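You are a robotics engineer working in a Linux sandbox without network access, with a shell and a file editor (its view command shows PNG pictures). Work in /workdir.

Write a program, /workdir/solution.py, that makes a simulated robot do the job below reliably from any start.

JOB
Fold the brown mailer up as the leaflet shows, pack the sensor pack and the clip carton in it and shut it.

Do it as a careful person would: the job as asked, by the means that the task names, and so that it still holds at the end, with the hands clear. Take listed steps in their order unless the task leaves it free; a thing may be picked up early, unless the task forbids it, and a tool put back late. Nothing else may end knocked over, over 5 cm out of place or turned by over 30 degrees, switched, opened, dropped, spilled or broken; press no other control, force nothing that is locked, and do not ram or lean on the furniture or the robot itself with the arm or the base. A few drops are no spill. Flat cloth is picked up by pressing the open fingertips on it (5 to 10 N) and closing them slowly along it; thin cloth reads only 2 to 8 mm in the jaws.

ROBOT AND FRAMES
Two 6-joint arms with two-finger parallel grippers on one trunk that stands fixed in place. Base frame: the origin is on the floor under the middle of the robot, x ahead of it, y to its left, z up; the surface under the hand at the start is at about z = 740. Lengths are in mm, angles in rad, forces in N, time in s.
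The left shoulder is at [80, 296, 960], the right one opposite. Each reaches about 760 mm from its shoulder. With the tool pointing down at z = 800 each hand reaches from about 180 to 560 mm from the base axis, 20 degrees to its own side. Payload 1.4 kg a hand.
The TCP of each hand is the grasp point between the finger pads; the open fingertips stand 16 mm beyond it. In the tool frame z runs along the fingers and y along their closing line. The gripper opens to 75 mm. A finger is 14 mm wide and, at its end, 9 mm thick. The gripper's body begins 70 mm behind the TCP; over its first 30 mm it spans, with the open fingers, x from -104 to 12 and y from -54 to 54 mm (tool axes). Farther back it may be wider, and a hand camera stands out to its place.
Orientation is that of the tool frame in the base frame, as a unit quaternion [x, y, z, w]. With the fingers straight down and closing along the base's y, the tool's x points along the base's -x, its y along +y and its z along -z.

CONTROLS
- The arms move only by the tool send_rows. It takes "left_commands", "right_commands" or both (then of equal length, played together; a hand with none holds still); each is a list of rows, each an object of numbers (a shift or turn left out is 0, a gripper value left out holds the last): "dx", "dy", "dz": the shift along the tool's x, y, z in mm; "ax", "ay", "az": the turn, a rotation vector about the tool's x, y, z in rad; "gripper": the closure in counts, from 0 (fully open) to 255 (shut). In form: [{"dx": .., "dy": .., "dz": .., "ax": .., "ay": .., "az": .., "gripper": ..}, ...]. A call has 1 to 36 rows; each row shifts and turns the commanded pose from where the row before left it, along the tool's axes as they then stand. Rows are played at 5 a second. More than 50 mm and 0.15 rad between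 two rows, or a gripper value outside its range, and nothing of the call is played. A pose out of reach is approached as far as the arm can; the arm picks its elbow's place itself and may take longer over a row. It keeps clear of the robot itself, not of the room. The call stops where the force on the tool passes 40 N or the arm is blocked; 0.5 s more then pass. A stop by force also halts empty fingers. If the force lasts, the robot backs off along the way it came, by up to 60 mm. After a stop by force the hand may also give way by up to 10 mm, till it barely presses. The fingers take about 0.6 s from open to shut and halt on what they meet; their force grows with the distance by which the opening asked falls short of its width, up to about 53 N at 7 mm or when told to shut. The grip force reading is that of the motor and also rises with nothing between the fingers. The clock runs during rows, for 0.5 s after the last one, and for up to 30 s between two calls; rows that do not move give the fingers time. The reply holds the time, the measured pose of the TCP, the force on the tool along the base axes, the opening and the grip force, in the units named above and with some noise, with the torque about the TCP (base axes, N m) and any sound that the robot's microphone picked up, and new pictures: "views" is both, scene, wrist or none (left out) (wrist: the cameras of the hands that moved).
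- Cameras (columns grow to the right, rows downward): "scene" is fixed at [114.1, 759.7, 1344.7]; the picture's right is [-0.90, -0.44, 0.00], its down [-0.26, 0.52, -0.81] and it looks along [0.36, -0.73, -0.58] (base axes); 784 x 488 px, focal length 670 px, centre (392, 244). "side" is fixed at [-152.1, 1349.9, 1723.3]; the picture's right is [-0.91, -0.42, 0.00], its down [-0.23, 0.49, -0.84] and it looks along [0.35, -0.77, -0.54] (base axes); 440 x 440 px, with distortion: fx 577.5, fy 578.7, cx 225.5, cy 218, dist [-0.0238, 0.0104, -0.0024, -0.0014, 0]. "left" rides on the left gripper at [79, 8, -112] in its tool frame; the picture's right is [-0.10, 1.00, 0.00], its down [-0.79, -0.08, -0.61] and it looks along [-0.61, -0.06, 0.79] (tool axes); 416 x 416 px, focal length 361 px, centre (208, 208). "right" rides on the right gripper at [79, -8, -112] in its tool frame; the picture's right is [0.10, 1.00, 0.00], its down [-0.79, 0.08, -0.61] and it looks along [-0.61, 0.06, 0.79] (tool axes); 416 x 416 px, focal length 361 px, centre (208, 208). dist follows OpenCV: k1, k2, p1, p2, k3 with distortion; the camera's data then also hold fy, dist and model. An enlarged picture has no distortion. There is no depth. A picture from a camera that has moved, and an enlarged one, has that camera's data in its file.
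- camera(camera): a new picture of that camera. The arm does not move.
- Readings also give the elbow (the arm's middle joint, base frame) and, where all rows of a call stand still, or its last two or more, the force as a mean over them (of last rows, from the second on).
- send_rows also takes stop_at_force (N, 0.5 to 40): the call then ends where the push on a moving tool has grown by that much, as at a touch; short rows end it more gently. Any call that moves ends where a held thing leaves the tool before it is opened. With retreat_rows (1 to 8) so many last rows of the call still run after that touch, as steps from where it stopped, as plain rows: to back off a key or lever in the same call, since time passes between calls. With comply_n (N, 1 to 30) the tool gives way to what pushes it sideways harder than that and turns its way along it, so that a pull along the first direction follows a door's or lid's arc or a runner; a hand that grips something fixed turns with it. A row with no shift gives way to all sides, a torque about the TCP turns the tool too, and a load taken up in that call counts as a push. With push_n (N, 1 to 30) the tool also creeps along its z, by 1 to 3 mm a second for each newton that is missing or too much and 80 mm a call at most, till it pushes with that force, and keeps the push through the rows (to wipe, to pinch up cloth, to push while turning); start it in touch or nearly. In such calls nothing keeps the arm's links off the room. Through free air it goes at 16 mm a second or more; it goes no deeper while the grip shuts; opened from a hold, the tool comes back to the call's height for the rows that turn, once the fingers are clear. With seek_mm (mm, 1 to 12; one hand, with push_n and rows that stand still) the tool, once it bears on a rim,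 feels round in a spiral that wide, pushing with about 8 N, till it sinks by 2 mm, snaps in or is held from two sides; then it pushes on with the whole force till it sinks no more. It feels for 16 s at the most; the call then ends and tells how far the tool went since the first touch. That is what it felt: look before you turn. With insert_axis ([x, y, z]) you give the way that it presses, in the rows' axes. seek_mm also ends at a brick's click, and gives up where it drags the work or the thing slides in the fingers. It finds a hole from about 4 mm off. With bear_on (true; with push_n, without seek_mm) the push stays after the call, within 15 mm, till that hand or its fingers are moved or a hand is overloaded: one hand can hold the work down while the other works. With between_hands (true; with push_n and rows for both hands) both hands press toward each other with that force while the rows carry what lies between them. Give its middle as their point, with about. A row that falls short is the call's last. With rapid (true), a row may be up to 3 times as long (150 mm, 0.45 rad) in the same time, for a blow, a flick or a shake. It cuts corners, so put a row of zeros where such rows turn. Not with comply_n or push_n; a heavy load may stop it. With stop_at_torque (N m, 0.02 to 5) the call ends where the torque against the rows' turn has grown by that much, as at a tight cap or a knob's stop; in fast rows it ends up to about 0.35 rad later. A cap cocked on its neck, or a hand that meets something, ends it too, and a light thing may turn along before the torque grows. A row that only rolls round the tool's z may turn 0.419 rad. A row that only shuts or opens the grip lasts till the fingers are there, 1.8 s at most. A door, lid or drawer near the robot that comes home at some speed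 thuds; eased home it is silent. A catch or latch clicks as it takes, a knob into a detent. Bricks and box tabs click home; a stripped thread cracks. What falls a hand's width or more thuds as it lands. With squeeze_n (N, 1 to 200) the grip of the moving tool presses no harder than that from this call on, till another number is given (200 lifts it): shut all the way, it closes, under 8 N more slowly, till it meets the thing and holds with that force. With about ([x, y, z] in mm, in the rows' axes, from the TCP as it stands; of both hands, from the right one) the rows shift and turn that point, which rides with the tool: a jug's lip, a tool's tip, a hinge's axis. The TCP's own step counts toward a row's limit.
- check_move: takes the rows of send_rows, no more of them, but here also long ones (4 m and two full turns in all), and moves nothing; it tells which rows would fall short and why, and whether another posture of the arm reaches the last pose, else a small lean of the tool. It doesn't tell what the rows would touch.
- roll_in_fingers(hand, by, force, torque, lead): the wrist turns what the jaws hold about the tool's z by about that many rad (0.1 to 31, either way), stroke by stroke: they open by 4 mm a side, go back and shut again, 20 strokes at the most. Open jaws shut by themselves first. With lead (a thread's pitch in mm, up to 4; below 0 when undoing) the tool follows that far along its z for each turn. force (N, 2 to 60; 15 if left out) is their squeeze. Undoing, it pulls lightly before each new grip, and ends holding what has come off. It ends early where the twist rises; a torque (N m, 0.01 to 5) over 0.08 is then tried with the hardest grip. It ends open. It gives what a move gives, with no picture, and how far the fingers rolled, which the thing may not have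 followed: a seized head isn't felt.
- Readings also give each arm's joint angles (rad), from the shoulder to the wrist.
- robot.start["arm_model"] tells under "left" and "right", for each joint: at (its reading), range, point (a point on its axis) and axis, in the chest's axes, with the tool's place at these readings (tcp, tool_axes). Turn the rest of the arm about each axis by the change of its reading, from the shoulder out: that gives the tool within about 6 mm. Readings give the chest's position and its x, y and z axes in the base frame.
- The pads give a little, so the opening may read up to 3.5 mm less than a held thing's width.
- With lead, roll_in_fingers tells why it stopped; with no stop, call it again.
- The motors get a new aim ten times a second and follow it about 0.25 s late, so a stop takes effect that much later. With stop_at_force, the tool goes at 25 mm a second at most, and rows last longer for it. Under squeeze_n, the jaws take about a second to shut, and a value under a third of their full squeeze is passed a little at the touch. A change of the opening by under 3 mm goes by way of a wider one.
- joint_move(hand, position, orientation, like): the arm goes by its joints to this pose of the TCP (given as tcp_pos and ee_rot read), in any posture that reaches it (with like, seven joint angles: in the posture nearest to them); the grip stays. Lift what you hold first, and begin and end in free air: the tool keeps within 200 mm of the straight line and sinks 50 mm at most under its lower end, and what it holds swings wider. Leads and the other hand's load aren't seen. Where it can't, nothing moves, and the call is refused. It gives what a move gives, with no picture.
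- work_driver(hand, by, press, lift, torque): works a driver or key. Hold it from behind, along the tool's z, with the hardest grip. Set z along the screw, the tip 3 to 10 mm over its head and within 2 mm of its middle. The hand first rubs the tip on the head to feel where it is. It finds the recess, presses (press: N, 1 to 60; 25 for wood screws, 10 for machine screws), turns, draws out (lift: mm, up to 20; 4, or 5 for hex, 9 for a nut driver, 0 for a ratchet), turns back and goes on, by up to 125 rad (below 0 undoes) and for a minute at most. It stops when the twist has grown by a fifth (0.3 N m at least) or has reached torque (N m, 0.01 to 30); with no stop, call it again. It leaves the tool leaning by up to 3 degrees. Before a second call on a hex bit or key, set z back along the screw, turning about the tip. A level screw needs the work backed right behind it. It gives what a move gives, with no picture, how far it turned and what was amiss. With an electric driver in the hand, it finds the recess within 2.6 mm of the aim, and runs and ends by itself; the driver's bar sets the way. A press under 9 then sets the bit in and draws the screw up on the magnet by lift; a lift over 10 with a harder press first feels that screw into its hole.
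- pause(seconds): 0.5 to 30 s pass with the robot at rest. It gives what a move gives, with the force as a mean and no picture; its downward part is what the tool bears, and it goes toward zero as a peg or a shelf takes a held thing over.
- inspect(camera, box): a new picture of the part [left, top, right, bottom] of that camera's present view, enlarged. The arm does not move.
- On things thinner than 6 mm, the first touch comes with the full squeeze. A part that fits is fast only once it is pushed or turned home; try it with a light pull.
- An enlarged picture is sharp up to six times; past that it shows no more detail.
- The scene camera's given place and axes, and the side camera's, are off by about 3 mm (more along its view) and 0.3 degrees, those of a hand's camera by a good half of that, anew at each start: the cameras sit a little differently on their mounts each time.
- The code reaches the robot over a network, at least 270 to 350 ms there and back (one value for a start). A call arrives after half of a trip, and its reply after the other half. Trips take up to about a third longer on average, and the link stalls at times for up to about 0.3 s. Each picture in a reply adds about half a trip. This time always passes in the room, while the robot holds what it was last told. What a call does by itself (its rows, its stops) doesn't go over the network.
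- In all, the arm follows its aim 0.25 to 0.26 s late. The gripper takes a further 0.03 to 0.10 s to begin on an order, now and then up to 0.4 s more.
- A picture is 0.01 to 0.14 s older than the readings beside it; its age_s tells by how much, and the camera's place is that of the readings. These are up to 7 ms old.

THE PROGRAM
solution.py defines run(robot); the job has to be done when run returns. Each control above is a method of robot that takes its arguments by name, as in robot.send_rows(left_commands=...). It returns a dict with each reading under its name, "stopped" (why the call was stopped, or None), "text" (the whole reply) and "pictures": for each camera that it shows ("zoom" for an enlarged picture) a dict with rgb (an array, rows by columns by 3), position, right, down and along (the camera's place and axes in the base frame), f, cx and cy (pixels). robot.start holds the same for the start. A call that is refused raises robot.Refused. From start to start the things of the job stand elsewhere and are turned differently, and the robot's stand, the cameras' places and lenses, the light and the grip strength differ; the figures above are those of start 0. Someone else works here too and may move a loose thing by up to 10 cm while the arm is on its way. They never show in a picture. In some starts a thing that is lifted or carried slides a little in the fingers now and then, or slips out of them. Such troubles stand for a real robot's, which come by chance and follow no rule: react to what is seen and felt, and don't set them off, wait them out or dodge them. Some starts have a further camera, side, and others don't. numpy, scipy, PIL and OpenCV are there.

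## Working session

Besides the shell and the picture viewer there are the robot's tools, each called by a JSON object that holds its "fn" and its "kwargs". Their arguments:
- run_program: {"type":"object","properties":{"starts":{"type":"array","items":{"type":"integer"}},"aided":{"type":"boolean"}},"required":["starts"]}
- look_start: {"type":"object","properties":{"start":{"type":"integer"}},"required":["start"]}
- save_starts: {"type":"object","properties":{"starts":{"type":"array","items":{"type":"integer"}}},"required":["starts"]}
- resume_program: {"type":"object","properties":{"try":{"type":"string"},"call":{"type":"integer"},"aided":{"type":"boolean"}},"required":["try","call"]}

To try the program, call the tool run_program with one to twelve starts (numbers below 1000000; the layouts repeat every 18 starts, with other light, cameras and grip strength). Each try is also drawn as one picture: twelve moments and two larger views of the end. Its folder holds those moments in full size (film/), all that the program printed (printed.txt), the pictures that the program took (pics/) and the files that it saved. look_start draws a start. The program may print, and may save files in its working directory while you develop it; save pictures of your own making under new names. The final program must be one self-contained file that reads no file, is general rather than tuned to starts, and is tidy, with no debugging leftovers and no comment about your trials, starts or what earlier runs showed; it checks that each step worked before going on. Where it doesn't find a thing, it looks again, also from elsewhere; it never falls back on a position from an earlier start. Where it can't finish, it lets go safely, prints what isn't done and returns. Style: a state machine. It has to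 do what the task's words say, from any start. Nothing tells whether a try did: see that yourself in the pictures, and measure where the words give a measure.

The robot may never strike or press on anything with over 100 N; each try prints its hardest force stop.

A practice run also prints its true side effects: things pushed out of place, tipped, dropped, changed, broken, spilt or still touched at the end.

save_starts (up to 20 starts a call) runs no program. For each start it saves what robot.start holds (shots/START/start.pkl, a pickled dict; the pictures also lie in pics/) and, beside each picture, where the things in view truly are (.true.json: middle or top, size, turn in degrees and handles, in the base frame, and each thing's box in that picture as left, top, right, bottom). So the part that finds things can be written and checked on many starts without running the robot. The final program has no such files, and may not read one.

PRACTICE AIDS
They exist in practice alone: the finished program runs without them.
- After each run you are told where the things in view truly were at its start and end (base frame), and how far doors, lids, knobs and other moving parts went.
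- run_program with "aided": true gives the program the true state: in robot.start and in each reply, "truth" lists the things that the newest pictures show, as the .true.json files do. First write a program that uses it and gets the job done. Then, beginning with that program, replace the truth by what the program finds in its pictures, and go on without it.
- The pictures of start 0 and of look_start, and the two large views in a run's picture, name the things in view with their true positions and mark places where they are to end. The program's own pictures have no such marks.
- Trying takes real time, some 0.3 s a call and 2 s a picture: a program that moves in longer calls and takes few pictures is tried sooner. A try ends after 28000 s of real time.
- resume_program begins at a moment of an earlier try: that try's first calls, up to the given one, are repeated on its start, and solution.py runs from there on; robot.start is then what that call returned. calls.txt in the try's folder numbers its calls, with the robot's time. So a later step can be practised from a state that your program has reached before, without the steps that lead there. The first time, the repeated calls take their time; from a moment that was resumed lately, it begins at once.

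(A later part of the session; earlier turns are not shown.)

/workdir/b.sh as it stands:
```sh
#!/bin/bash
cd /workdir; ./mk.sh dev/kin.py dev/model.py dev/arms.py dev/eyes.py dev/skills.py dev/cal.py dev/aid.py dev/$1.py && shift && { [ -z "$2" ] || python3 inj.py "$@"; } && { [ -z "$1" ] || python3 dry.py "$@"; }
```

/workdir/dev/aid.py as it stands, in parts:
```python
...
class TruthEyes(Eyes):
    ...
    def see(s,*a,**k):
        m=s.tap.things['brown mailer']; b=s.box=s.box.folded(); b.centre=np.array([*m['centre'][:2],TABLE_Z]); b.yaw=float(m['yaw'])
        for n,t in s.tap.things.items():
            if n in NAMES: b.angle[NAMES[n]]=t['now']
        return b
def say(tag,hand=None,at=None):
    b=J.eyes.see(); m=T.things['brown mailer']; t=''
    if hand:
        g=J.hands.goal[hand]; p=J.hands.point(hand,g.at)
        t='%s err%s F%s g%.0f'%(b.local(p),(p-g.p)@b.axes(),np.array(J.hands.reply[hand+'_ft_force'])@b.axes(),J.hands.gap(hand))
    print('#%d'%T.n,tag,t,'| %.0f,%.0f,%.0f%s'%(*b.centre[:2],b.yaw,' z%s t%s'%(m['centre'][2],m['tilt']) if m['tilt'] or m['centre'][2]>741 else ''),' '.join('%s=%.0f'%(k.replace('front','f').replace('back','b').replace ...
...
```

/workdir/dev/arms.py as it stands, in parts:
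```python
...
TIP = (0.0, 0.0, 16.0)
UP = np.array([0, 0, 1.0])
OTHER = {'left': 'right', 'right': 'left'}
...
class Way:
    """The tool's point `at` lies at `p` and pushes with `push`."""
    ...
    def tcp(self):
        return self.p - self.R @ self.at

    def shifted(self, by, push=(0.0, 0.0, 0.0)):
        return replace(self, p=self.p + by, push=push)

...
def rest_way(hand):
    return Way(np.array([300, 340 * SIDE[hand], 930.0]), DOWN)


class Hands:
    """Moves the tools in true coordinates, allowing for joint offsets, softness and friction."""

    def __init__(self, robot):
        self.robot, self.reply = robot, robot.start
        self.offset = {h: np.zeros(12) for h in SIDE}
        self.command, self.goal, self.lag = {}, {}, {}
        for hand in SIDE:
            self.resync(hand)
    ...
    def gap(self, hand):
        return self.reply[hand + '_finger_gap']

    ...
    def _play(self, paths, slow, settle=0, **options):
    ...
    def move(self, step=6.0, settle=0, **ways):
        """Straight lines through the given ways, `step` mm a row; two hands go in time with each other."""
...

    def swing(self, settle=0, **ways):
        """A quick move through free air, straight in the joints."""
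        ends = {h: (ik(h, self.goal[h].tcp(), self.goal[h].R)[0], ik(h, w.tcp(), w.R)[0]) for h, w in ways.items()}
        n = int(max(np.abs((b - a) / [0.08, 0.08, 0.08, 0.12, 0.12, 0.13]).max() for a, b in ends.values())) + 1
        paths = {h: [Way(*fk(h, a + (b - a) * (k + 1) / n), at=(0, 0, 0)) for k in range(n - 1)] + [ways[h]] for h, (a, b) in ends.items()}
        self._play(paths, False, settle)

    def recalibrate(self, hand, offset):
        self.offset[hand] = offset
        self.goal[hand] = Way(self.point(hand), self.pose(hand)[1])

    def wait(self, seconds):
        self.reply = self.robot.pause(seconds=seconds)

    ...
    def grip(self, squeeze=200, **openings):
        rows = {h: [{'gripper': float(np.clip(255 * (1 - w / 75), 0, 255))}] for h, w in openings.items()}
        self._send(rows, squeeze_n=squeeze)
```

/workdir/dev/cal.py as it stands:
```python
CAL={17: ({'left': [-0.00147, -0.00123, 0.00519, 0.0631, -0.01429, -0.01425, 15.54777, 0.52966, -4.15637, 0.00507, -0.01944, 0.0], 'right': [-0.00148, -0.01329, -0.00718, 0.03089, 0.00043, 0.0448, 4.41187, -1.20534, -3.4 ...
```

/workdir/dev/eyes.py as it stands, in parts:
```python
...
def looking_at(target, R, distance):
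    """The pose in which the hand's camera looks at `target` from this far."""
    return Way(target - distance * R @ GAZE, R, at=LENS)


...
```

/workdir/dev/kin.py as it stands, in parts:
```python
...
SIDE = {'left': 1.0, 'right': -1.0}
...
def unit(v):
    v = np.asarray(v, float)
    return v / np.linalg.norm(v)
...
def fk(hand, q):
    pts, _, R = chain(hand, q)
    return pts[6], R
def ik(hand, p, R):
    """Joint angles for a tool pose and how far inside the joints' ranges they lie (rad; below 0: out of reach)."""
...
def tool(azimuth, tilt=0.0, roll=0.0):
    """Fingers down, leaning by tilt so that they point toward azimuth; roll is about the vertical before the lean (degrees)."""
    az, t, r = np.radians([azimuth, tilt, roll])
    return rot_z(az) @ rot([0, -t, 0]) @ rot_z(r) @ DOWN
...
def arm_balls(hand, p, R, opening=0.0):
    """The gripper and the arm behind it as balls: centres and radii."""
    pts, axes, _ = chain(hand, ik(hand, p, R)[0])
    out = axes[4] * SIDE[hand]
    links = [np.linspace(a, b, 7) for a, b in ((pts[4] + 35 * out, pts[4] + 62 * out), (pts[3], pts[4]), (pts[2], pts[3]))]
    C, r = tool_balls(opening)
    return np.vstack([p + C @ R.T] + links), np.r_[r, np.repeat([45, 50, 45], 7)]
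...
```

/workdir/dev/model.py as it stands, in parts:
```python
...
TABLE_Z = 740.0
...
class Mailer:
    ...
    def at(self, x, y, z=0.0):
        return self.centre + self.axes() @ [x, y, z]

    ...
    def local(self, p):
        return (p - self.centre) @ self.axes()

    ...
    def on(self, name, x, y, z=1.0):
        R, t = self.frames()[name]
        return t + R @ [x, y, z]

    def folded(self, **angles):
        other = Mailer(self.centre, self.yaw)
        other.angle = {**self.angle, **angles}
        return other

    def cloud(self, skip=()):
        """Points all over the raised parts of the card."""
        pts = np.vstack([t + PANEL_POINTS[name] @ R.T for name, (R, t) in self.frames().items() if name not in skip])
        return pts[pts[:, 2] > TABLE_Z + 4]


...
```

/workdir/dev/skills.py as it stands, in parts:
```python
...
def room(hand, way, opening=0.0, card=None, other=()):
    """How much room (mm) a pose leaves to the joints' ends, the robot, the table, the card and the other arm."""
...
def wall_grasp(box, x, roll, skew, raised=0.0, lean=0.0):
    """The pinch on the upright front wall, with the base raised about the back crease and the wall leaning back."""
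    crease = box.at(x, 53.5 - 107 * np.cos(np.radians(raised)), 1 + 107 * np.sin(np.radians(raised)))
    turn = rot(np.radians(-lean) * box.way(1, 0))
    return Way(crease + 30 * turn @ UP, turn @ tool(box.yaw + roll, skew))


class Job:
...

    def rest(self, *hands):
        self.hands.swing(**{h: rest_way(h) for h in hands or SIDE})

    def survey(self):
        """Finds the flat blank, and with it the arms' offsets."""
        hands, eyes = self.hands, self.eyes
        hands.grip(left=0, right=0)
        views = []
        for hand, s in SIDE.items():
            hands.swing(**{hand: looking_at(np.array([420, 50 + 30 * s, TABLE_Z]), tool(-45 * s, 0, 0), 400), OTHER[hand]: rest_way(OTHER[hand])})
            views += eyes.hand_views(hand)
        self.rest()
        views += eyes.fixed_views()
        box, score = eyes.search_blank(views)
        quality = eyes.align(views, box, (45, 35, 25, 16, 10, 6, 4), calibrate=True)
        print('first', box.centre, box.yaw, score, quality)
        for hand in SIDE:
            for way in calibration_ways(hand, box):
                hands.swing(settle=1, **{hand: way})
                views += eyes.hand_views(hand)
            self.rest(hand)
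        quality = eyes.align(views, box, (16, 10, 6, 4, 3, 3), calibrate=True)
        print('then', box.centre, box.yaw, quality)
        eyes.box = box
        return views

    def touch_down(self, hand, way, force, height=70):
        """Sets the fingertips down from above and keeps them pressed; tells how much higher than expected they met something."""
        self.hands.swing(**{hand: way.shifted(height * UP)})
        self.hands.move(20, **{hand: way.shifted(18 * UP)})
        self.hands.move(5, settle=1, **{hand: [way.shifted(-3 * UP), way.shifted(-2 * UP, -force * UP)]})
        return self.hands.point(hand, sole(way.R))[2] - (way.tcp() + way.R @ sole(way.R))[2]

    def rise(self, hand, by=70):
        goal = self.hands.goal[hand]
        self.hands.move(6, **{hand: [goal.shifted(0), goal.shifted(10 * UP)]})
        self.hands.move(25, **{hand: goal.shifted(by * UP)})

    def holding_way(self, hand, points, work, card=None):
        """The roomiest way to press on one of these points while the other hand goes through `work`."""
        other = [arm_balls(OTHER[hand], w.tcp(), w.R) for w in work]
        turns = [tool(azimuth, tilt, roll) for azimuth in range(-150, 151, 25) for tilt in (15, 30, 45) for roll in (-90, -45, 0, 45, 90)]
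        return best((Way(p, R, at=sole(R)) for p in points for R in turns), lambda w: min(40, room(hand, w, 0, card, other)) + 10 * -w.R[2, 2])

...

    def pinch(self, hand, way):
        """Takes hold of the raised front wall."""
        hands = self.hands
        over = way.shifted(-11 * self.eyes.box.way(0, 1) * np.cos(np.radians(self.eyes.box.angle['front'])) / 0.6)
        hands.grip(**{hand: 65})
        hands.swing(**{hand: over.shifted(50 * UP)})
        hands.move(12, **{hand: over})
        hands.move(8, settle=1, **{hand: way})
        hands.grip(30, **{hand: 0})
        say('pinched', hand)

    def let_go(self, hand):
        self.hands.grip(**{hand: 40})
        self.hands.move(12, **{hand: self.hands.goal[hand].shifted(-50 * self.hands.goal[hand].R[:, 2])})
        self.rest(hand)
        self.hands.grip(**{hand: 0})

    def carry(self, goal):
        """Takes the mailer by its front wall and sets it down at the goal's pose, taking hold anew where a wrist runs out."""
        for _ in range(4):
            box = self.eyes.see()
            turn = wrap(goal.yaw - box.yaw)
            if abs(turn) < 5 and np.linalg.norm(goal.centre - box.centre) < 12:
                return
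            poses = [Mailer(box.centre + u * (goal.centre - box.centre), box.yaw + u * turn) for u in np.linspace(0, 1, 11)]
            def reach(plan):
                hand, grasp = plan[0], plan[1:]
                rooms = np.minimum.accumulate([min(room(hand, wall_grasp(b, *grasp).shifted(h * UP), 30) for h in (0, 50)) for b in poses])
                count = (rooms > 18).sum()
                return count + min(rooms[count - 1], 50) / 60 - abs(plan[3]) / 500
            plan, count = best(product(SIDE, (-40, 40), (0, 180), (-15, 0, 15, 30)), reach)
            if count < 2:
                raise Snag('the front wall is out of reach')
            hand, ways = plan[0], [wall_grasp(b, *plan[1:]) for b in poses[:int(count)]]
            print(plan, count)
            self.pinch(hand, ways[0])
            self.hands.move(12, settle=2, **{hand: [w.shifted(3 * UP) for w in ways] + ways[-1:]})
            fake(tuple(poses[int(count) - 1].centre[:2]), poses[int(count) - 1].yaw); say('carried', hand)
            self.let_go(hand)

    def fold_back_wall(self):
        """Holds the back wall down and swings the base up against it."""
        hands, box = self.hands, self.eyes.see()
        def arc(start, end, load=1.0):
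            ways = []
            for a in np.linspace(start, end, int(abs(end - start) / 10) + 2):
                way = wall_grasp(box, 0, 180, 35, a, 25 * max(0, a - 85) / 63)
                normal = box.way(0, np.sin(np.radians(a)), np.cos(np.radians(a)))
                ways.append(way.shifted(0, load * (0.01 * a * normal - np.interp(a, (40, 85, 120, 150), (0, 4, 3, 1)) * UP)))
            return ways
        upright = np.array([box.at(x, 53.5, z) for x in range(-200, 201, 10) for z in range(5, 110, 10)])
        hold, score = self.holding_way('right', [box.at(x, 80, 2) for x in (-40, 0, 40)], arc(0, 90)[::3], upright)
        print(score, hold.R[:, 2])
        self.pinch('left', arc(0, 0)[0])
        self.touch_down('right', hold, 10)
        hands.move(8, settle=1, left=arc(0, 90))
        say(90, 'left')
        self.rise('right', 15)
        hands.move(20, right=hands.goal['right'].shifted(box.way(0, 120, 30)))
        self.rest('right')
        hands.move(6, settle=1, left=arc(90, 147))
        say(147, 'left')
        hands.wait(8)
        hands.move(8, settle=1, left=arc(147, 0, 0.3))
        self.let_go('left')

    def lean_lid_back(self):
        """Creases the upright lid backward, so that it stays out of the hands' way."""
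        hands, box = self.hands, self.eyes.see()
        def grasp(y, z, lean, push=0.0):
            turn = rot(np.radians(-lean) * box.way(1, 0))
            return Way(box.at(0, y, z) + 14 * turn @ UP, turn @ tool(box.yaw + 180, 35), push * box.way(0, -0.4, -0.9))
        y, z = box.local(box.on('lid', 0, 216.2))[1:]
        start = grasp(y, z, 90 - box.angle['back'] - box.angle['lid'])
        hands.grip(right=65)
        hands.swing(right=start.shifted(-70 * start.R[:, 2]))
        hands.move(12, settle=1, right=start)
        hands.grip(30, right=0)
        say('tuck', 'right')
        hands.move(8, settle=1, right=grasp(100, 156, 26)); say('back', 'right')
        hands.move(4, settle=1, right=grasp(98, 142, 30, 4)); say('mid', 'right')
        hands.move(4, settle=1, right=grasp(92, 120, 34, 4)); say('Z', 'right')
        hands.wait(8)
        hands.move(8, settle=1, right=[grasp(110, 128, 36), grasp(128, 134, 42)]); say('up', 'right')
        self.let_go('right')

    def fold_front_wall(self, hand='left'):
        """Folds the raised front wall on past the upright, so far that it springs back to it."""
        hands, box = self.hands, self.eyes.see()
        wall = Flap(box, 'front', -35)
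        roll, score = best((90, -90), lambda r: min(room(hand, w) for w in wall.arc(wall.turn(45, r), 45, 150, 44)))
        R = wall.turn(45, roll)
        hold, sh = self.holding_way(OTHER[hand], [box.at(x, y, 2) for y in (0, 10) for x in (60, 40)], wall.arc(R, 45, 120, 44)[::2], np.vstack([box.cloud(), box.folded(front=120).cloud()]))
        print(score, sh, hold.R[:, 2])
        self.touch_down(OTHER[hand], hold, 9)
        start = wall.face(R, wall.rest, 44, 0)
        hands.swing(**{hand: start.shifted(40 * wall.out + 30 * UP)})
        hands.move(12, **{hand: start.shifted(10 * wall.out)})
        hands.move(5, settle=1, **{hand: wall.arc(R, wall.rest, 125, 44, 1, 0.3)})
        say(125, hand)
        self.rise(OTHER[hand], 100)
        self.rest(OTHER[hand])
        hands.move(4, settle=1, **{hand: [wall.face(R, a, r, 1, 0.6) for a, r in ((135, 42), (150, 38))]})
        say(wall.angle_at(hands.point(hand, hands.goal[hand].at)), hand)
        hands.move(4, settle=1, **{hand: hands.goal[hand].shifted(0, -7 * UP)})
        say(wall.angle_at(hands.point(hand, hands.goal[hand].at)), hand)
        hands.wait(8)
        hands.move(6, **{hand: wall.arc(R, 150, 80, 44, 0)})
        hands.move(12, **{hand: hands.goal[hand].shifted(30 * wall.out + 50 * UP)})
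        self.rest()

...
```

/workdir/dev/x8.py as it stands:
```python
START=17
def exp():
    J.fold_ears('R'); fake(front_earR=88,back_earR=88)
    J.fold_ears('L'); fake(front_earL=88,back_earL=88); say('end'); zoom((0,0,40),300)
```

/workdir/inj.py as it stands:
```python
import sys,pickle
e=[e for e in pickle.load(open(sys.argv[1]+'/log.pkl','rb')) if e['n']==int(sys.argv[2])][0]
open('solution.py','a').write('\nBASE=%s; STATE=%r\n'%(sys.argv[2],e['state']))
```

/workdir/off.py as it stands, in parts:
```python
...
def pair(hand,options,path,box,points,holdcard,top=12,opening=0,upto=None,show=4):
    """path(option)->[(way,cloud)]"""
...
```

View /workdir/runs/035_start17/film.png

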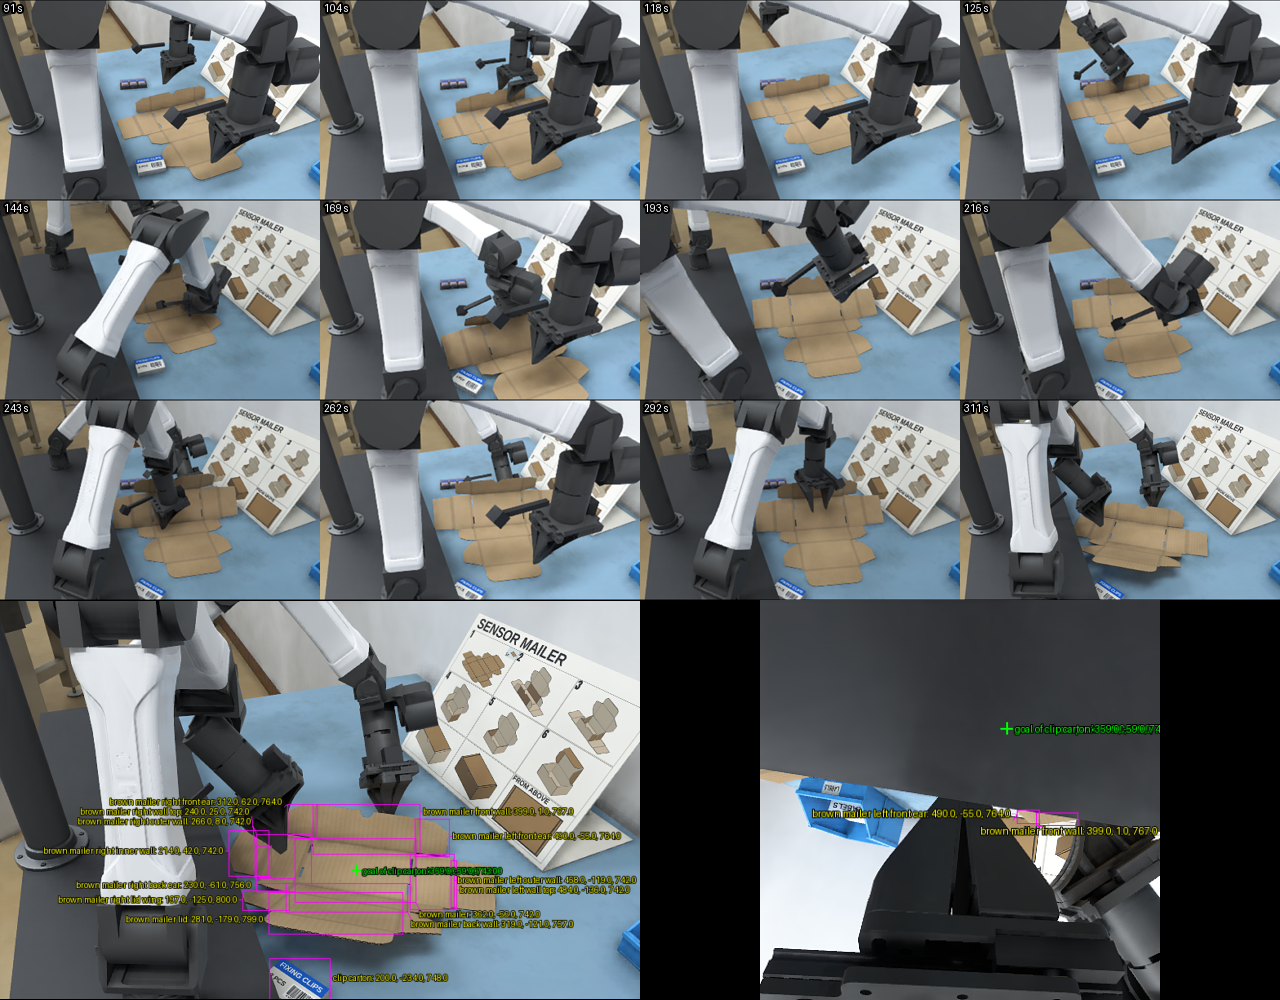

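```bash
cd /workdir
python3 - <<'E'
s=open('dev/skills.py').read()
a=s.index("    def fold_back_wall"); b=s.index("    def lean_lid_back")
s=s[:a]+'''    def fold_back_wall(self):
        """Holds the back wall down and swings the base up against it."""
        hands, box = self.hands, self.eyes.see()
        def arc(start, end, load=1.0):
            ways = []
            for a in np.linspace(start, end, int(abs(end - start) / 10) + 2):
                way = wall_grasp(box, 0, 180, 35, a, 25 * max(0, a - 85) / 63)
                ray, normal = (box.way(0, -np.cos(np.radians(t)), np.sin(np.radians(t))) for t in (a, a + 90))
                ways.append(way.shifted(0, load * (0.022 * a * normal - np.interp(a, (30, 85, 110, 150), (0, 7.5, 7.5, 3.5)) * ray)))
            return ways
        upright = np.array([box.at(x, 53.5 + z / 8, z) for x in range(-200, 201, 10) for z in range(5, 110, 10)])
        hold, score = self.holding_way('right', [box.at(x, 85, 2) for x in (-40, 0, 40)], arc(0, 95)[::2], upright)
        print(score, hold.R[:, 2])
        self.pinch('left', arc(0, 0)[0])
        self.touch_down('right', hold, 10)
        hands.move(8, settle=1, left=arc(0, 95))
        say(95, 'left')
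        self.rise('right', 15)
        hands.move(20, right=hands.goal['right'].shifted(box.way(0, 120, 30)))
        self.rest('right')
        say(95, 'left')
        hands.move(6, settle=1, left=arc(95, 152))
        say(152, 'left')
        hands.wait(8)
        hands.move(8, settle=1, left=arc(152, 70, 0.5))
        say(70, 'left')
        hands.move(8, settle=1, left=arc(70, 0, 0) + [wall_grasp(box, 0, 180, 35, 0, 25).shifted(0, -2 * UP)])
        say(0, 'left')
        hands.move(8, settle=1, left=wall_grasp(box, 0, 180, 35, 0, -15))
        self.let_go('left')

'''+s[b:]
open('dev/skills.py','w').write(s)
E
./b.sh x6 runs/027_start17 39
```

```text
('left', -40, 180, 0) 11.833333333333334
41.64487267182335 [ 0.2  0.7 -0.7]
67.02954468560756 36.03414083953273 [ 0.3  0.  -1. ]
('left', -40, 180, -15) 10.454211677433927
('left', -40, 0, 0) 11.833333333333334
```

{"fn": "resume_program", "kwargs": {"try": "runs/027_start17", "call": 39, "aided": true}}

```text
start 17: the program ran to its end; ended at 381 s after 105 calls; force stops 0; side effects: none; picture: runs/036_start17/film.png
truly, at the start (base frame, mm): brown mailer middle [387.0, 68.0, 741.0], turned -149.0 degrees; sensor pack middle [382.0, 270.0, 748.0], turned -12.0 degrees; brown mailer inside top [389.0, 65.0, 742.0], turned -149.0 degrees; clip carton middle [284.0, -147.0, 748.0], turned -23.0 degrees; brown mailer front wall middle [344.0, 138.0, 741.0], turned to 0.0 degrees (shut 90.0, open 0.0); brown mailer right inner wall middle [236.0, -24.0, 741.0], turned to 0.0 degrees (shut 90.0, open 0.0); brown mailer right wall top middle [262.0, -8.0, 741.0], turned to 0.0 degrees (shut 90.0, open 0.0); brown mailer right front ear middle [254.0, 82.0, 741.0], turned to -0.0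 degrees (shut 90.0, open 0.0); brown mailer right back ear middle [338.0, -56.0, 741.0], turned to 0.0 degrees (shut 90.0, open 0.0); brown mailer right outer wall middle [289.0, 8.0, 741.0], turned to -0.0 degrees (shut 90.0, open 0.0); brown mailer left front ear middle [436.0, 193.0, 741.0], turned to -0.0 degrees (shut 90.0, open 0.0); brown mailer right lid wing middle [389.0, -125.0, 741.0], turned to 0.0 degrees (shut 90.0, open 0.0); brown mailer back wall middle [430.0, -2.0, 741.0], turned to -0.0 degrees (shut 90.0, open 0.0); brown mailer left outer wall middle [485.0, 128.0, 741.0], turned to -0.0 degrees (shut 90.0, open 0.0); brown mailer lid middle [472.0, -72.0, 741.0], turned to -0.0 degrees (shut 90.0, open 0.0); brown mailer left wall top middle [512.0, 144.0, 741.0], turned to 0.0 degrees (shut 90.0, open 0.0)
truly, at the end (base frame, mm): brown mailer middle [451.0, 1.0, 742.0], turned -90.0 degrees; sensor pack middle [276.0, 411.0, 748.0], turned 2.0 degrees; brown mailer inside top [455.0, 1.0, 743.0], turned -90.0 degrees; clip carton middle [236.0, -150.0, 748.0], turned -5.0 degrees; brown mailer left inner wall middle [451.0, 178.0, 743.0], turned to -0.0 degrees (shut 90.0, open 0.0); brown mailer right inner wall middle [450.0, -176.0, 742.0], turned to 0.0 degrees (shut 90.0, open 0.0); brown mailer left front ear middle [376.0, 108.0, 760.0], turned to -7.1 degrees (shut 90.0, open 0.0); brown mailer right front ear middle [375.0, -105.0, 760.0], turned to -7.1 degrees (shut 90.0, open 0.0); brown mailer left wall top middle [451.0, 147.0, 742.0], turned to -0.0 degrees (shut 90.0, open 0.0); brown mailer right wall top middle [450.0, -145.0, 742.0], turned to 0.0 degrees (shut 90.0, open 0.0); brown mailer left outer wall middle [451.0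, 116.0, 742.0], turned to 0.3 degrees (shut 90.0, open 0.0); brown mailer right outer wall middle [450.0, -114.0, 742.0], turned to 0.0 degrees (shut 90.0, open 0.0); brown mailer left back ear middle [513.0, 108.0, 767.0], turned to 0.4 degrees (shut 90.0, open 0.0); brown mailer right back ear middle [512.0, -106.0, 767.0], turned to 0.2 degrees (shut 90.0, open 0.0); brown mailer right lid wing middle [570.0, -99.0, 821.0], turned to 0.4 degrees (shut 90.0, open 0.0); brown mailer left lid wing middle [571.0, 100.0, 820.0], turned to -1.4 degrees (shut 90.0, open 0.0)
truly, parts that move: brown mailer front wall turns from 90 (shut) to 0 (open) degrees: 0 at the start, -39.8 to 114.2 on the way, 41.7 at the end; brown mailer right inner wall turns from 90 (shut) to 0 (open) degrees: 0 at the start, 0 to 0 on the way, 0 at the end; brown mailer right wall top turns from 90 (shut) to 0 (open) degrees: 0 at the start, 0 to 0 on the way, 0 at the end; brown mailer right front ear turns from 90 (shut) to 0 (open) degrees: -0 at the start, -10.5 to -0 on the way, -7.1 at the end; brown mailer right back ear turns from 90 (shut) to 0 (open) degrees: 0 at the start, -4.1 to 0.2 on the way, 0.2 at the end; brown mailer right outer wall turns from 90 (shut) to 0 (open) degrees: -0 at the start, -3.3 to 0.7 on the way, 0 at the end; brown mailer left front ear turns from 90 (shut) to 0 (open) degrees: -0 at the start, -10.5 to -0 on the way, -7.1 at the end; brown mailer right lid wing turns from 90 (shut) to 0 (open) degrees: 0 at the start, 0 to 0.5 on the way, 0.4 at the end
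-10
#73 back  | 386,135,-178 z743.0 t2 f=42 b=72 feR=-9 feL=-9
#77 tuck [ -0.6 107.6 167.1] err[-0.6 -2.  -1.5] F[-0.1  0.   1.2] g1 | 386,135,-178 z743.0 t2 f=42 b=74 feR=-9 feL=-9
#78 back [ -1.7 120.1 163.4] err[ 3.   3.8 -5.2] F[-0.9 -0.4 -0.6] g1 | 381,145,-178 z743.0 t2 f=41 b=71 tuck=-3 feR=-9 feL=-9
#79 mid [ -0.8 105.1 163.5] err[ 2.8 -9.1  9.4] F[1.8 1.1 5.8] g1 | 380,144,-177 z742.0 t1 f=41 b=93 lid=-28 tuck=-6 feR=-7 feL=-9
#80 Z [ -0.1 106.2 130.1] err[ 3.7 -2.9 -1.5] F[0.  0.  2.6] g1 | 380,144,-177 z742.0 t1 f=41 b=124 lid=-81 tuck=14 feR=-6 feL=-9
#82 up [ -1.4 139.8 141.9] err[ 2.6  1.3 -2.5] F[-0.  -0.4  0.4] g1 | 382,136,-178 z742.0 t1 f=41 b=88 lid=-41 tuck=2 feR=-7 feL=-9
#86 lid  | 381,135,-178 z742.0 t1 f=41 b=77 lid=-41 feR=-7 feL=-7
76.03857414231334 38.24722054216175 [ 0.3  0.  -1. ]
#92 125 [-93.1 218.9  34.8] err[ 5.1  1.5 -2.8] F[ 0.8 -0.7  0.7] g0 | 313,381,-179 z768.0 t31 f=40 b=60 lid=-40 feR=-7 feL=-7
#96 176.21354198870705 [-89.5 216.    3.4] err[  8.8 -11.4 -17.5] F[-0.  -0.3  0.6] g0 | 313,383,-179 z767.0 t29 f=40 b=61 lid=-43 feR=-7 feL=-7
#97 -169.5348675672165 [-88.  212.8  -1.2] err[ 10.3 -14.6 -22.1] F[ 0.5 -0.7  3.3] g0 | 313,383,-179 z767.0 t29 f=40 b=61 lid=-43 feR=-7 feL=-7
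#101 end  | 313,383,-179 z767.0 t29 f=40 b=61 lid=-43 feR=-7 feL=-7
('left', -40, 180, -15) 10.803333333333335
#106 pinched [-36.4 -51.9  33.8] err[3.6 0.6 2.8] F[1.7 0.4 2.1] g2 | 313,384,-179 z757.0 t16 f=74 b=61 lid=-45 feR=-7 feL=-2
#108 carried [-37.1 -54.2  29.9] err[-2.7 -3.5 -1.1] F[-0.2 -0.9  0. ] g2 | 408,45,-98 z754.0 t14 f=76 b=72 lid=-44 feR=-7 feL=-2
('left', -40, 0, 0) 11.833333333333334
#117 pinched [-36.  -72.   47.3] err[ 1.1 19.4 16.3] F[1.1 3.  3.8] g3 | 441,42,-101 f=71 b=71 lid=-44 feR=-7 feL=-7
#118 carried [-36.7 -58.7  49.3] err[-13.7   2.8  18.3] F[-4.2 -0.8  5.7] g1 | 428,17,-90 f=88 b=70 lid=-45 feR=-7 feL=-7
('left', -40, 0, 0) 11.833333333333334
#127 pinched [-39.3 -61.6  47. ] err[ 2.3 19.6 16. ] F[1.1 2.2 3.4] g1 | 466,11,-91 z742.0 t1 f=83 b=72 lid=-45 feR=-7 feL=-7
#128 carried [-37.2 -61.8  46.7] err[-3.8 18.1 15.7] F[-2.   1.   4.9] g2 | 447,8,-89 f=84 b=72 lid=-45 feR=-7 feL=-7
('left', -40, 0, 0) 11.833333333333334
#137 pinched [-40.6 -63.2  45. ] err[ 2.4 17.2 14. ] F[-0.9  3.   9.9] g2 | 477,4,-88 f=82 b=75 lid=-44 feR=-7 feL=-7
#138 carried [-37.1 -61.8  45.9] err[ 1.9 20.7 14.9] F[1.3 2.2 7.2] g2 | 449,1,-90 f=83 b=73 lid=-44 feR=-7 feL=-7
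#142 A  | 451,1,-90 z742.0 t1 f=42 b=73 lid=-44 feR=-7 feL=-7
```

```bash
cd /workdir && head -12 runs/036_start17/printed.txt | cut -c1-200; cat > st.py <<'E'
import pickle,sys,numpy as np
np.set_printoptions(precision=0,suppress=True)
for e in pickle.load(open(sys.argv[1]+'/log.pkl','rb')):
    if int(sys.argv[2])<=e['n']<=int(sys.argv[3]) and e['state'] and 'left_tcp_pos' in e:
        t=e['state']['things']; m=t['brown mailer']
        print(e['n'],e.get('time_s'),m['centre'],m['yaw'],m['tilt'],' '.join('%s=%.0f'%(''.join(w[0] for w in k.split()),v['now']) for k,v in t.items() if abs(v.get('now',0))>3),*[(np.array(e[h+'_tcp_pos']).round().astype(int).tolist(),round(e[h+'_finger_gap'])) for h in('left','right')])
E
python3 st.py runs/036_start17 85 93
```

```text
('left', -40, 180, 0) 11.833333333333334
#46 pinched [-37.3 -52.7  33.3] err[ 1.7 -0.2  2.3] F[-0.9  0.3  1. ] g2 | 404,33,-179 f=90 feR=-10 feL=-10
#47 carried [-38.8 -54.2  33.5] err[0.2 0.3 2.5] F[-3.5  0.7  2.7] g2 | 388,134,-180 f=90 feR=-10 feL=-10
41.64487267182335 [ 0.2  0.7 -0.7]
#56 pinched [  1.1 -54.3  32. ] err[ 1.1 -1.8  1. ] F[0.  0.7 1.7] g2 | 388,135,-180 f=90 feR=-10 feL=-10
#60 95 [  1.9   4.6 139.3] err[  1.9 -10.3   1.8] F[-1.7 -2.4  7.3] g2 | 388,84,180 z794.0 t88 f=9 b=88 feR=-10 feL=-10
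#64 95 [  1.9   4.2 139.3] err[ 1.9 -9.7  1.8] F[-1.3 -0.7  7.1] g2 | 388,83,180 z794.0 t88 f=9 b=88 feR=-10 feL=-10
#65 152 [ 1.3 61.8 85.3] err[2.3 2.4 7.3] F[0.5 1.  5.9] g2 | 388,32,179 z775.0 t155 f=-39 b=144 lid=11 feR=-10 beR=-2 oR=-3 feL=-10 oL=-2
#67 70 [  2.1  -8.9 138.4] err[ 3.7 10.2  6.9] F[0.9 0.7 4.4] g2 | 386,98,179 z794.0 t83 f=4 b=84 feR=-10 feL=-10
#68 0 [  1.6 -40.2  29.2] err[ 0.6 -1.4  1. ] F[ 1.  -1.1  2.5] g2 | 389,136,-180 f=114 b=70 feR=-10 feL=-10
#73 back  | 386,135,-178 z743.0 t2 f=42 b=72 feR=-9 feL=-9
#77 tuck [ -0.6 107.6 167.1] err[-0.6 -2.  -1.5] F[-0.1  0.   1.2] g1 | 386,135,-178 z743.0 t2 f=42 b=74 feR=-9 feL=-9
85 227.4 [381.0, 135.0, 742.0] -178.0 1 rfe=-7 l=-41 fw=41 lfe=-7 bw=77 ([304, 345, 948], 0) ([299, -342, 947], 40)
86 228.7 [381.0, 135.0, 742.0] -178.0 1 rfe=-7 l=-41 fw=41 lfe=-7 bw=77 ([304, 345, 948], 0) ([299, -342, 947], 0)
87 233.8 [312.0, 356.0, 752.0] -179.0 12 rfe=-7 l=-54 fw=40 lfe=-7 bw=80 ([304, 346, 948], 0) ([336, 127, 835], 0)
88 235.3 [310.0, 375.0, 757.0] -178.0 18 rfe=-7 l=-53 fw=40 lfe=-7 bw=71 ([304, 345, 948], 0) ([338, 130, 785], 0)
89 238.2 [309.0, 376.0, 763.0] -178.0 24 rfe=-7 l=-52 fw=40 lfe=-7 bw=70 ([304, 345, 948], 0) ([334, 128, 760], 0)
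90 241.2 [309.0, 376.0, 763.0] -178.0 24 rfe=-7 l=-52 fw=40 lfe=-7 bw=70 ([408, 286, 802], 0) ([336, 128, 760], 0)
91 242.9 [313.0, 380.0, 769.0] -179.0 31 tf=4 rfe=-7 l=-41 fw=40 llw=-7 lfe=-7 bw=61 ([410, 256, 774], 0) ([336, 128, 760], 0)
92 247.3 [313.0, 381.0, 768.0] -179.0 31 rfe=-7 l=-40 fw=40 lfe=-7 bw=60 ([409, 179, 780], 0) ([336, 128, 760], 0)
93 249.3 [313.0, 383.0, 767.0] -179.0 29 rfe=-7 l=-43 fw=40 lfe=-7 bw=61 ([409, 179, 780], 0) ([340, 132, 776], 0)
```

View /workdir/runs/036_start17/film.png

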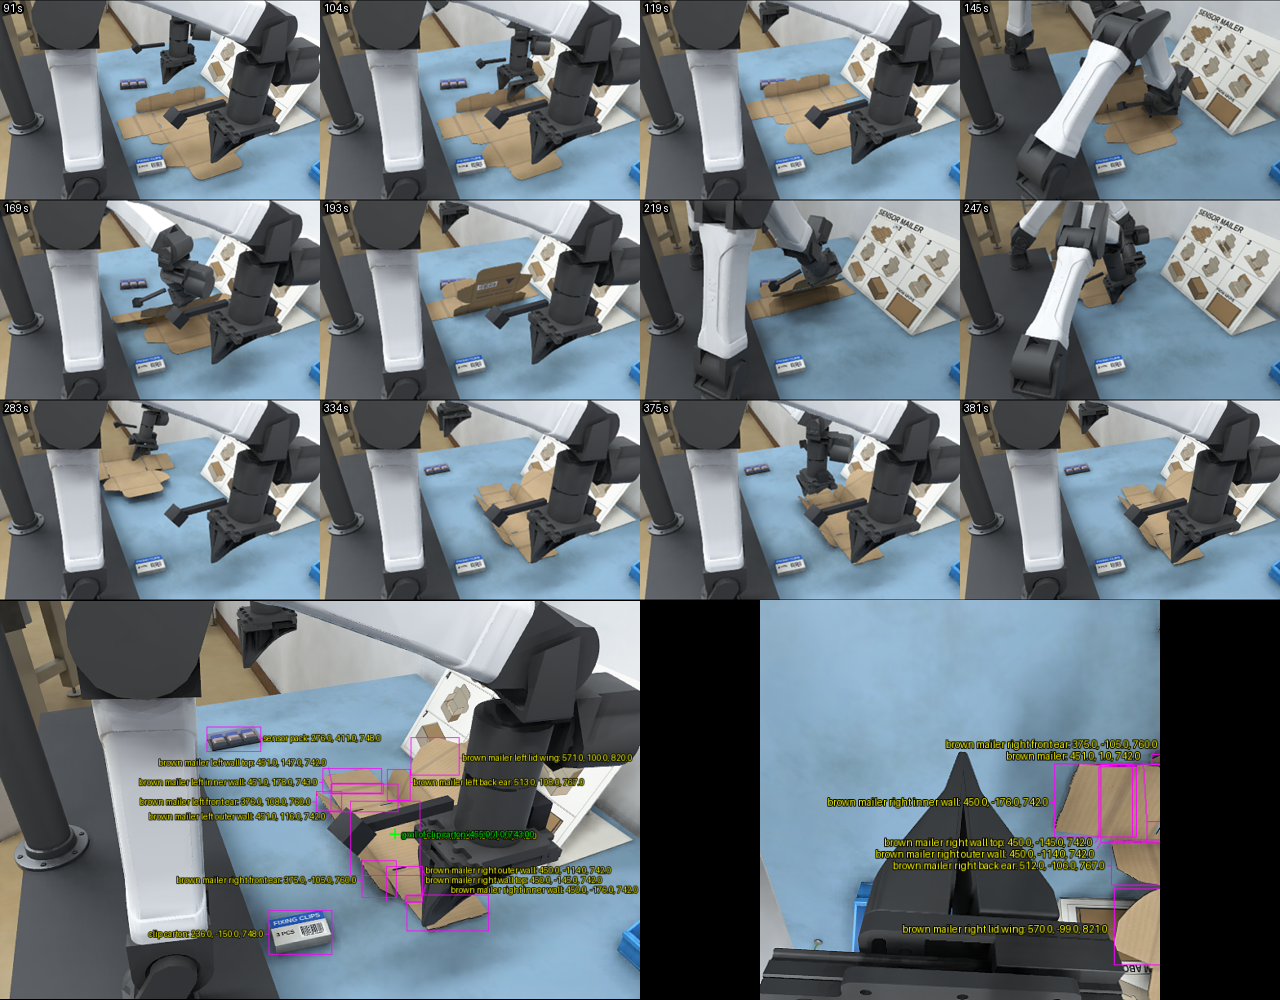

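```bash
cd /workdir && python3 - <<'E'
s=open('dev/arms.py').read()
a=s.index("    def swing("); b=s.index("    def recalibrate")
s=s[:a]+'''    def swing(self, hand, *ways):
        """A quick move through free air, straight in the joints from each pose to the next."""
        legs = zip((self.goal[hand],) + ways, ways)
        self._play({hand: [w for a, b in legs for w in joint_line(hand, a, b) + [b]]}, False)

'''+s[b:]
s=s.replace('''class Hands:''','''def joint_line(hand, start, end):
    a, b = (ik(hand, w.tcp(), w.R)[0] for w in (start, end))
    n = int(np.abs((b - a) / [0.08, 0.08, 0.08, 0.12, 0.12, 0.13]).max()) + 1
    return [Way(*fk(hand, a + (b - a) * (k + 1) / n), at=(0, 0, 0)) for k in range(n - 1)] + [end]


class Hands:''')
open('dev/arms.py','w').write(s)
s=open('dev/skills.py').read()
import re
s=s.replace('''    def rest(self, *hands):
        self.hands.swing(**{h: rest_way(h) for h in hands or SIDE})
''','''    def travel(self, hand, way):
        """Brings a hand to a pose by the shortest way that clears the mailer and the other arm."""
        start, other = self.hands.goal[hand].shifted(0), self.hands.goal[OTHER[hand]]
        card, balls = self.eyes.box.cloud(), [arm_balls(OTHER[hand], other.tcp(), other.R, self.hands.gap(OTHER[hand]))]
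        def rooms(ways):
            return [room(hand, w, self.hands.gap(hand), card, balls) for w in ways]
        def backed(w, height, along):
            back = unit(UP - along * w.R[:, 2])
            return w.shifted(max(0, TABLE_Z + height - (w.tcp() + w.R @ TIP)[2]) / back[2] * back)
        need, found = min(rooms([start, way]) + [35]) - 3, []
        for height, along in [(0, 0)] + list(product((90, 130, 170, 210, 250), (0, 3))):
            route = [backed(start, height, along), backed(way, height, along), way] if height else [way]
            found.append((min(rooms([w for a, b in zip([start] + route, route) for w in joint_line(hand, a, b)])), route))
            if found[-1][0] > need:
                break
        score, route = max(found, key=lambda pair: pair[0])
        if score < 8: print('tight', hand, round(score), round(need), way.p)
        self.hands.swing(hand, *route)

    def rest(self, *hands):
        for hand in hands or SIDE:
            if np.linalg.norm(self.hands.goal[hand].p - rest_way(hand).p) > 20:
                self.travel(hand, rest_way(hand))
''')
s=s.replace('''            hands.swing(**{hand: looking_at(np.array([420, 50 + 30 * s, TABLE_Z]), tool(-45 * s, 0, 0), 400), OTHER[hand]: rest_way(OTHER[hand])})''','''            self.rest(OTHER[hand])
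            self.travel(hand, looking_at(np.array([420, 50 + 30 * s, TABLE_Z]), tool(-45 * s, 0, 0), 400))''')
s=s.replace("hands.swing(settle=1, **{hand: way})","hands.swing(hand, way)")
s=re.sub(r"(self\.)?hands\.swing\(\*\*\{hand: (.*)\}\)",r"self.travel(hand, \2)",s)
s=re.sub(r"hands\.swing\(right=(.*)\)\n",r"self.travel('right', \1)\n",s)
a=s.index("    def pinch("); b=s.index("    def let_go")
s=s[:a]+'''    def pinch(self, hand, box, x, roll, skew):
        """Takes hold of the raised front wall and sets it upright."""
        hands, lean = self.hands, box.angle['front'] - 90
        way = wall_grasp(box, x, roll, skew, 0, np.clip(lean, -25, 10))
        way = way.shifted(box.way(0, 1) * (box.local(box.on('front', x, -93))[1] - box.local(way.tcp())[1]))
        hands.grip(**{hand: 55})
        self.travel(hand, way.shifted(-55 * way.R[:, 2]))
        hands.move(10, settle=1, **{hand: way})
        hands.grip(30, **{hand: 0})
        hands.move(8, **{hand: wall_grasp(box, x, roll, skew)})
        say('pinched', hand)

'''+s[b:]
s=s.replace("self.pinch(hand, ways[0])","self.pinch(hand, box, *plan[1:])").replace("self.pinch('left', arc(0, 0)[0])","self.pinch('left', box, 0, 180, 35)")
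s=s.replace("arc(95, 152))\n        say(152","arc(95, 148))\n        say(148").replace("arc(152, 70","arc(148, 70")
s=s.replace("        self.let_go('left')\n","        self.eyes.box = box.folded(back=72, front=42)\n        self.let_go('left')\n")
s=s.replace("        say(95, 'left')\n        hands.move(6","        hands.move(6").replace("        say(70, 'left')\n","").replace("        say(0, 'left')\n","")
open('dev/skills.py','w').write(s)
E
grep -n "swing" dev/skills.py; time ./b.sh x6 runs/027_start17 39
```

```text
124:        self.hands.swing(hand, *route)
147:                hands.swing(hand, way)
226:        """Holds the back wall down and swings the base up against it."""
('left', -40, 180, 0) 11.833333333333334
41.64487267182335 [ 0.2  0.7 -0.7]
67.02954468560756 36.03414083953273 [ 0.3  0.  -1. ]
('left', -40, 180, -15) 10.454211677433927
('left', -40, 0, 0) 11.833333333333334

real	0m8.731s
user	0m8.572s
sys	0m0.241s
```

{"fn": "resume_program", "kwargs": {"try": "runs/027_start17", "call": 39, "aided": true}}

```text
start 17: the program ran to its end; ended at 332 s after 83 calls; force stops 0; side effects: none; picture: runs/037_start17/film.png
truly, at the start (base frame, mm): brown mailer middle [387.0, 68.0, 741.0], turned -149.0 degrees; sensor pack middle [382.0, 270.0, 748.0], turned -12.0 degrees; brown mailer inside top [389.0, 65.0, 742.0], turned -149.0 degrees; clip carton middle [284.0, -147.0, 748.0], turned -23.0 degrees; brown mailer front wall middle [344.0, 138.0, 741.0], turned to 0.0 degrees (shut 90.0, open 0.0); brown mailer right inner wall middle [236.0, -24.0, 741.0], turned to 0.0 degrees (shut 90.0, open 0.0); brown mailer right wall top middle [262.0, -8.0, 741.0], turned to 0.0 degrees (shut 90.0, open 0.0); brown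 mailer right front ear middle [254.0, 82.0, 741.0], turned to -0.0 degrees (shut 90.0, open 0.0); brown mailer right back ear middle [338.0, -56.0, 741.0], turned to 0.0 degrees (shut 90.0, open 0.0); brown mailer right outer wall middle [289.0, 8.0, 741.0], turned to -0.0 degrees (shut 90.0, open 0.0); brown mailer left front ear middle [436.0, 193.0, 741.0], turned to -0.0 degrees (shut 90.0, open 0.0); brown mailer right lid wing middle [389.0, -125.0, 741.0], turned to 0.0 degrees (shut 90.0, open 0.0); brown mailer back wall middle [430.0, -2.0, 741.0], turned to -0.0 degrees (shut 90.0, open 0.0); brown mailer left outer wall middle [485.0, 128.0, 741.0], turned to -0.0 degrees (shut 90.0, open 0.0); brown mailer lid middle [472.0, -72.0, 741.0], turned to -0.0 degrees (shut 90.0, open 0.0); brown mailer left wall top middle [512.0, 144.0, 741.0], turned to 0.0 degrees (shut 90.0, open 0.0)
truly, at the end (base frame, mm): brown mailer middle [423.0, -2.0, 741.0], turned -90.0 degrees; sensor pack middle [310.0, 270.0, 748.0], turned -12.0 degrees; brown mailer inside top [427.0, -2.0, 742.0], turned -90.0 degrees; clip carton middle [237.0, -150.0, 748.0], turned -6.0 degrees; brown mailer right inner wall middle [422.0, -179.0, 741.0], turned to -0.0 degrees (shut 90.0, open 0.0); brown mailer left inner wall middle [423.0, 175.0, 742.0], turned to -0.1 degrees (shut 90.0, open 0.0); brown mailer right front ear middle [363.0, -109.0, 768.0], turned to -10.3 degrees (shut 90.0, open 0.0); brown mailer left front ear middle [365.0, 105.0, 768.0], turned to -6.9 degrees (shut 90.0, open 0.0); brown mailer right wall top middle [422.0, -148.0, 741.0], turned to -0.0 degrees (shut 90.0, open 0.0); brown mailer left wall top middle [423.0, 144.0, 741.0], turned to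 -0.2 degrees (shut 90.0, open 0.0); brown mailer right outer wall middle [422.0, -117.0, 741.0], turned to 0.1 degrees (shut 90.0, open 0.0); brown mailer left outer wall middle [423.0, 113.0, 741.0], turned to 0.4 degrees (shut 90.0, open 0.0); brown mailer right back ear middle [486.0, -109.0, 767.0], turned to 0.2 degrees (shut 90.0, open 0.0); brown mailer left back ear middle [486.0, 105.0, 767.0], turned to 0.1 degrees (shut 90.0, open 0.0); brown mailer right lid wing middle [542.0, -101.0, 823.0], turned to 0.4 degrees (shut 90.0, open 0.0); brown mailer left lid wing middle [543.0, 97.0, 823.0], turned to 0.2 degrees (shut 90.0, open 0.0)
truly, parts that move: brown mailer front wall turns from 90 (shut) to 0 (open) degrees: 0 at the start, -37.4 to 147.8 on the way, 86.9 at the end; brown mailer right inner wall turns from 90 (shut) to 0 (open) degrees: 0 at the start, 0 to 0 on the way, -0 at the end; brown mailer right wall top turns from 90 (shut) to 0 (open) degrees: 0 at the start, 0 to 0 on the way, -0 at the end; brown mailer right front ear turns from 90 (shut) to 0 (open) degrees: -0 at the start, -17.6 to -0 on the way, -10.3 at the end; brown mailer right back ear turns from 90 (shut) to 0 (open) degrees: 0 at the start, -3.8 to 0.3 on the way, 0.2 at the end; brown mailer right outer wall turns from 90 (shut) to 0 (open) degrees: -0 at the start, -2.7 to 0.7 on the way, 0.1 at the end; brown mailer left front ear turns from 90 (shut) to 0 (open) degrees: -0 at the start, -17.6 to -0 on the way, -6.9 at the end; brown mailer right lid wing turns from 90 (shut) to 0 (open) degrees: 0 at the start, 0 to 0.5 on the way, 0.4 at the end
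feL=-10
#46 carried [-34.6 -54.5  31.5] err[ 2.4 -3.   0.5] F[-1.4  1.4  0.1] g2 | 390,137,180 z743.0 t1 f=88 feR=-10 feL=-10
41.64487267182335 [ 0.2  0.7 -0.7]
#55 pinched [ -0.6 -53.3  34.5] err[-0.6  0.2  3.5] F[ 1.4 -1.2  2.4] g2 | 390,137,-180 f=90 feR=-10 feL=-10
#59 95 [ -1.    0.4 140.7] err[ -1.  -18.5   3.2] F[-1.6 -3.3  8.8] g2 | 390,91,-180 z794.0 t83 f=17 b=83 feR=-10 feL=-10
#64 148 [-1.8 61.7 90. ] err[ 0.2 -2.2  5.1] F[0.3 1.  6.1] g2 | 388,44,180 z775.0 t152 f=-37 b=144 lid=8 feR=-10 beR=-2 oR=-3 feL=-10 oL=-2
#72 back  | 386,135,-178 z743.0 t2 f=42 b=70 feR=-9 feL=-9
#76 tuck [ -0.4 114.4 167.7] err[-0.4  0.   0.4] F[-1.8 -2.   0.2] g1 | 386,136,-178 z743.0 t2 f=42 b=73 feR=-9 feL=-9
#77 back [  0.5 118.3 168.4] err[ 2.2  3.1 -0.2] F[ 1.3  1.1 -1.1] g1 | 384,144,-178 z744.0 t0 f=41 b=70 tuck=-4 feR=-8 feL=-9
#78 mid [ -0.8 133.9 158.3] err[ 3.1 -1.3  4.1] F[1.4 2.5 8. ] g1 | 381,165,-178 z742.0 t2 f=41 b=69 lid=-7 feR=-8 feL=-9
#79 Z [ -0.9 128.2 130.3] err[ 3.  -1.8 -1.3] F[0.8 1.1 4.4] g1 | 381,165,-178 z742.0 t1 f=41 b=108 lid=-71 tuck=20 feR=-7 feL=-9
#81 up [ -0.8 151.2 139.9] err[ 3.8  2.6 -4.5] F[-0.6 -0.1  1.1] g1 | 381,146,-178 z743.0 t1 f=41 b=81 lid=-38 tuck=6 feR=-7 feL=-9
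#85 lid  | 381,146,-178 z742.0 t1 f=41 b=77 lid=-38 tuck=6 feR=-7 feL=-7
76.03857414231334 38.24722054216178 [ 0.3  0.  -1. ]
#91 125 [-34.5 -30.6  38.5] err[ 0.5 -1.5  0.9] F[-0.2 -0.3  1.4] g0 | 381,146,-178 f=122 b=77 lid=-38 tuck=6 feR=-7 feL=-7
#95 149.15985082355314 [-35.2 -29.9  16.2] err[ 0.8 -8.9 -4.6] F[-0.6 -1.5  6.1] g0 | 380,146,-178 f=145 b=73 lid=-38 tuck=6 feR=-10 feL=-10
#96 151.00525594104826 [-35.7 -29.5  15.4] err[ 0.3 -8.5 -5.5] F[-0.4 -2.7  6.6] g0 | 380,146,-178 f=147 b=73 lid=-38 tuck=6 feR=-14 feL=-14
#100 end  | 378,118,175 f=87 b=72 lid=-38 tuck=6 feR=-10 feL=-10
('left', -40, 180, -15) 10.480588712687585
#105 pinched [-38.  -53.6  32.4] err[ 2.2 -2.1  1.4] F[2.2 0.3 0. ] g2 | 378,120,175 z742.0 t1 f=88 b=72 lid=-38 tuck=6 feR=-10 feL=-6
#106 carried [-38.3 -55.7  32.4] err[-2.8 -3.4  1.4] F[-0.2  0.2 -0.5] g2 | 415,16,-100 f=90 b=70 lid=-38 tuck=6 feR=-10 feL=-7
('left', -40, 0, 0) 11.833333333333334
#115 pinched [-46.4 -56.8  34. ] err[-4.6 -1.9  3. ] F[-2.3 -3.6  0.8] g2 | 416,14,-100 z743.0 t2 f=88 b=70 lid=-38 tuck=6 feR=-10 feL=-7
#116 carried [-45.  -57.2  32.7] err[-3.  -0.7  1.7] F[-0.7 -0.1 -0.1] g2 | 423,-2,-90 z742.0 t1 f=89 b=69 lid=-38 tuck=6 feR=-10 feL=-7
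#120 A  | 423,-2,-90 f=87 b=69 lid=-38 tuck=6 feR=-10 feL=-7
```

```bash
cd /workdir && sed -i 's/^def exp():$/def exp():\n    say("start")/' dev/x8.py && ./b.sh x8 runs/037_start17 120
```

```text
49.65925826289068 [-50.   0.   2.] [ 0.2 -0.1 -1. ] [np.float64(20.852429249805667), np.float64(58.79767993906398)]
37.93845773924291 [30. -0.  2.] [ 0.2  0.2 -1. ] [np.float64(20.899518361375044), np.float64(58.884340876548094)]
```

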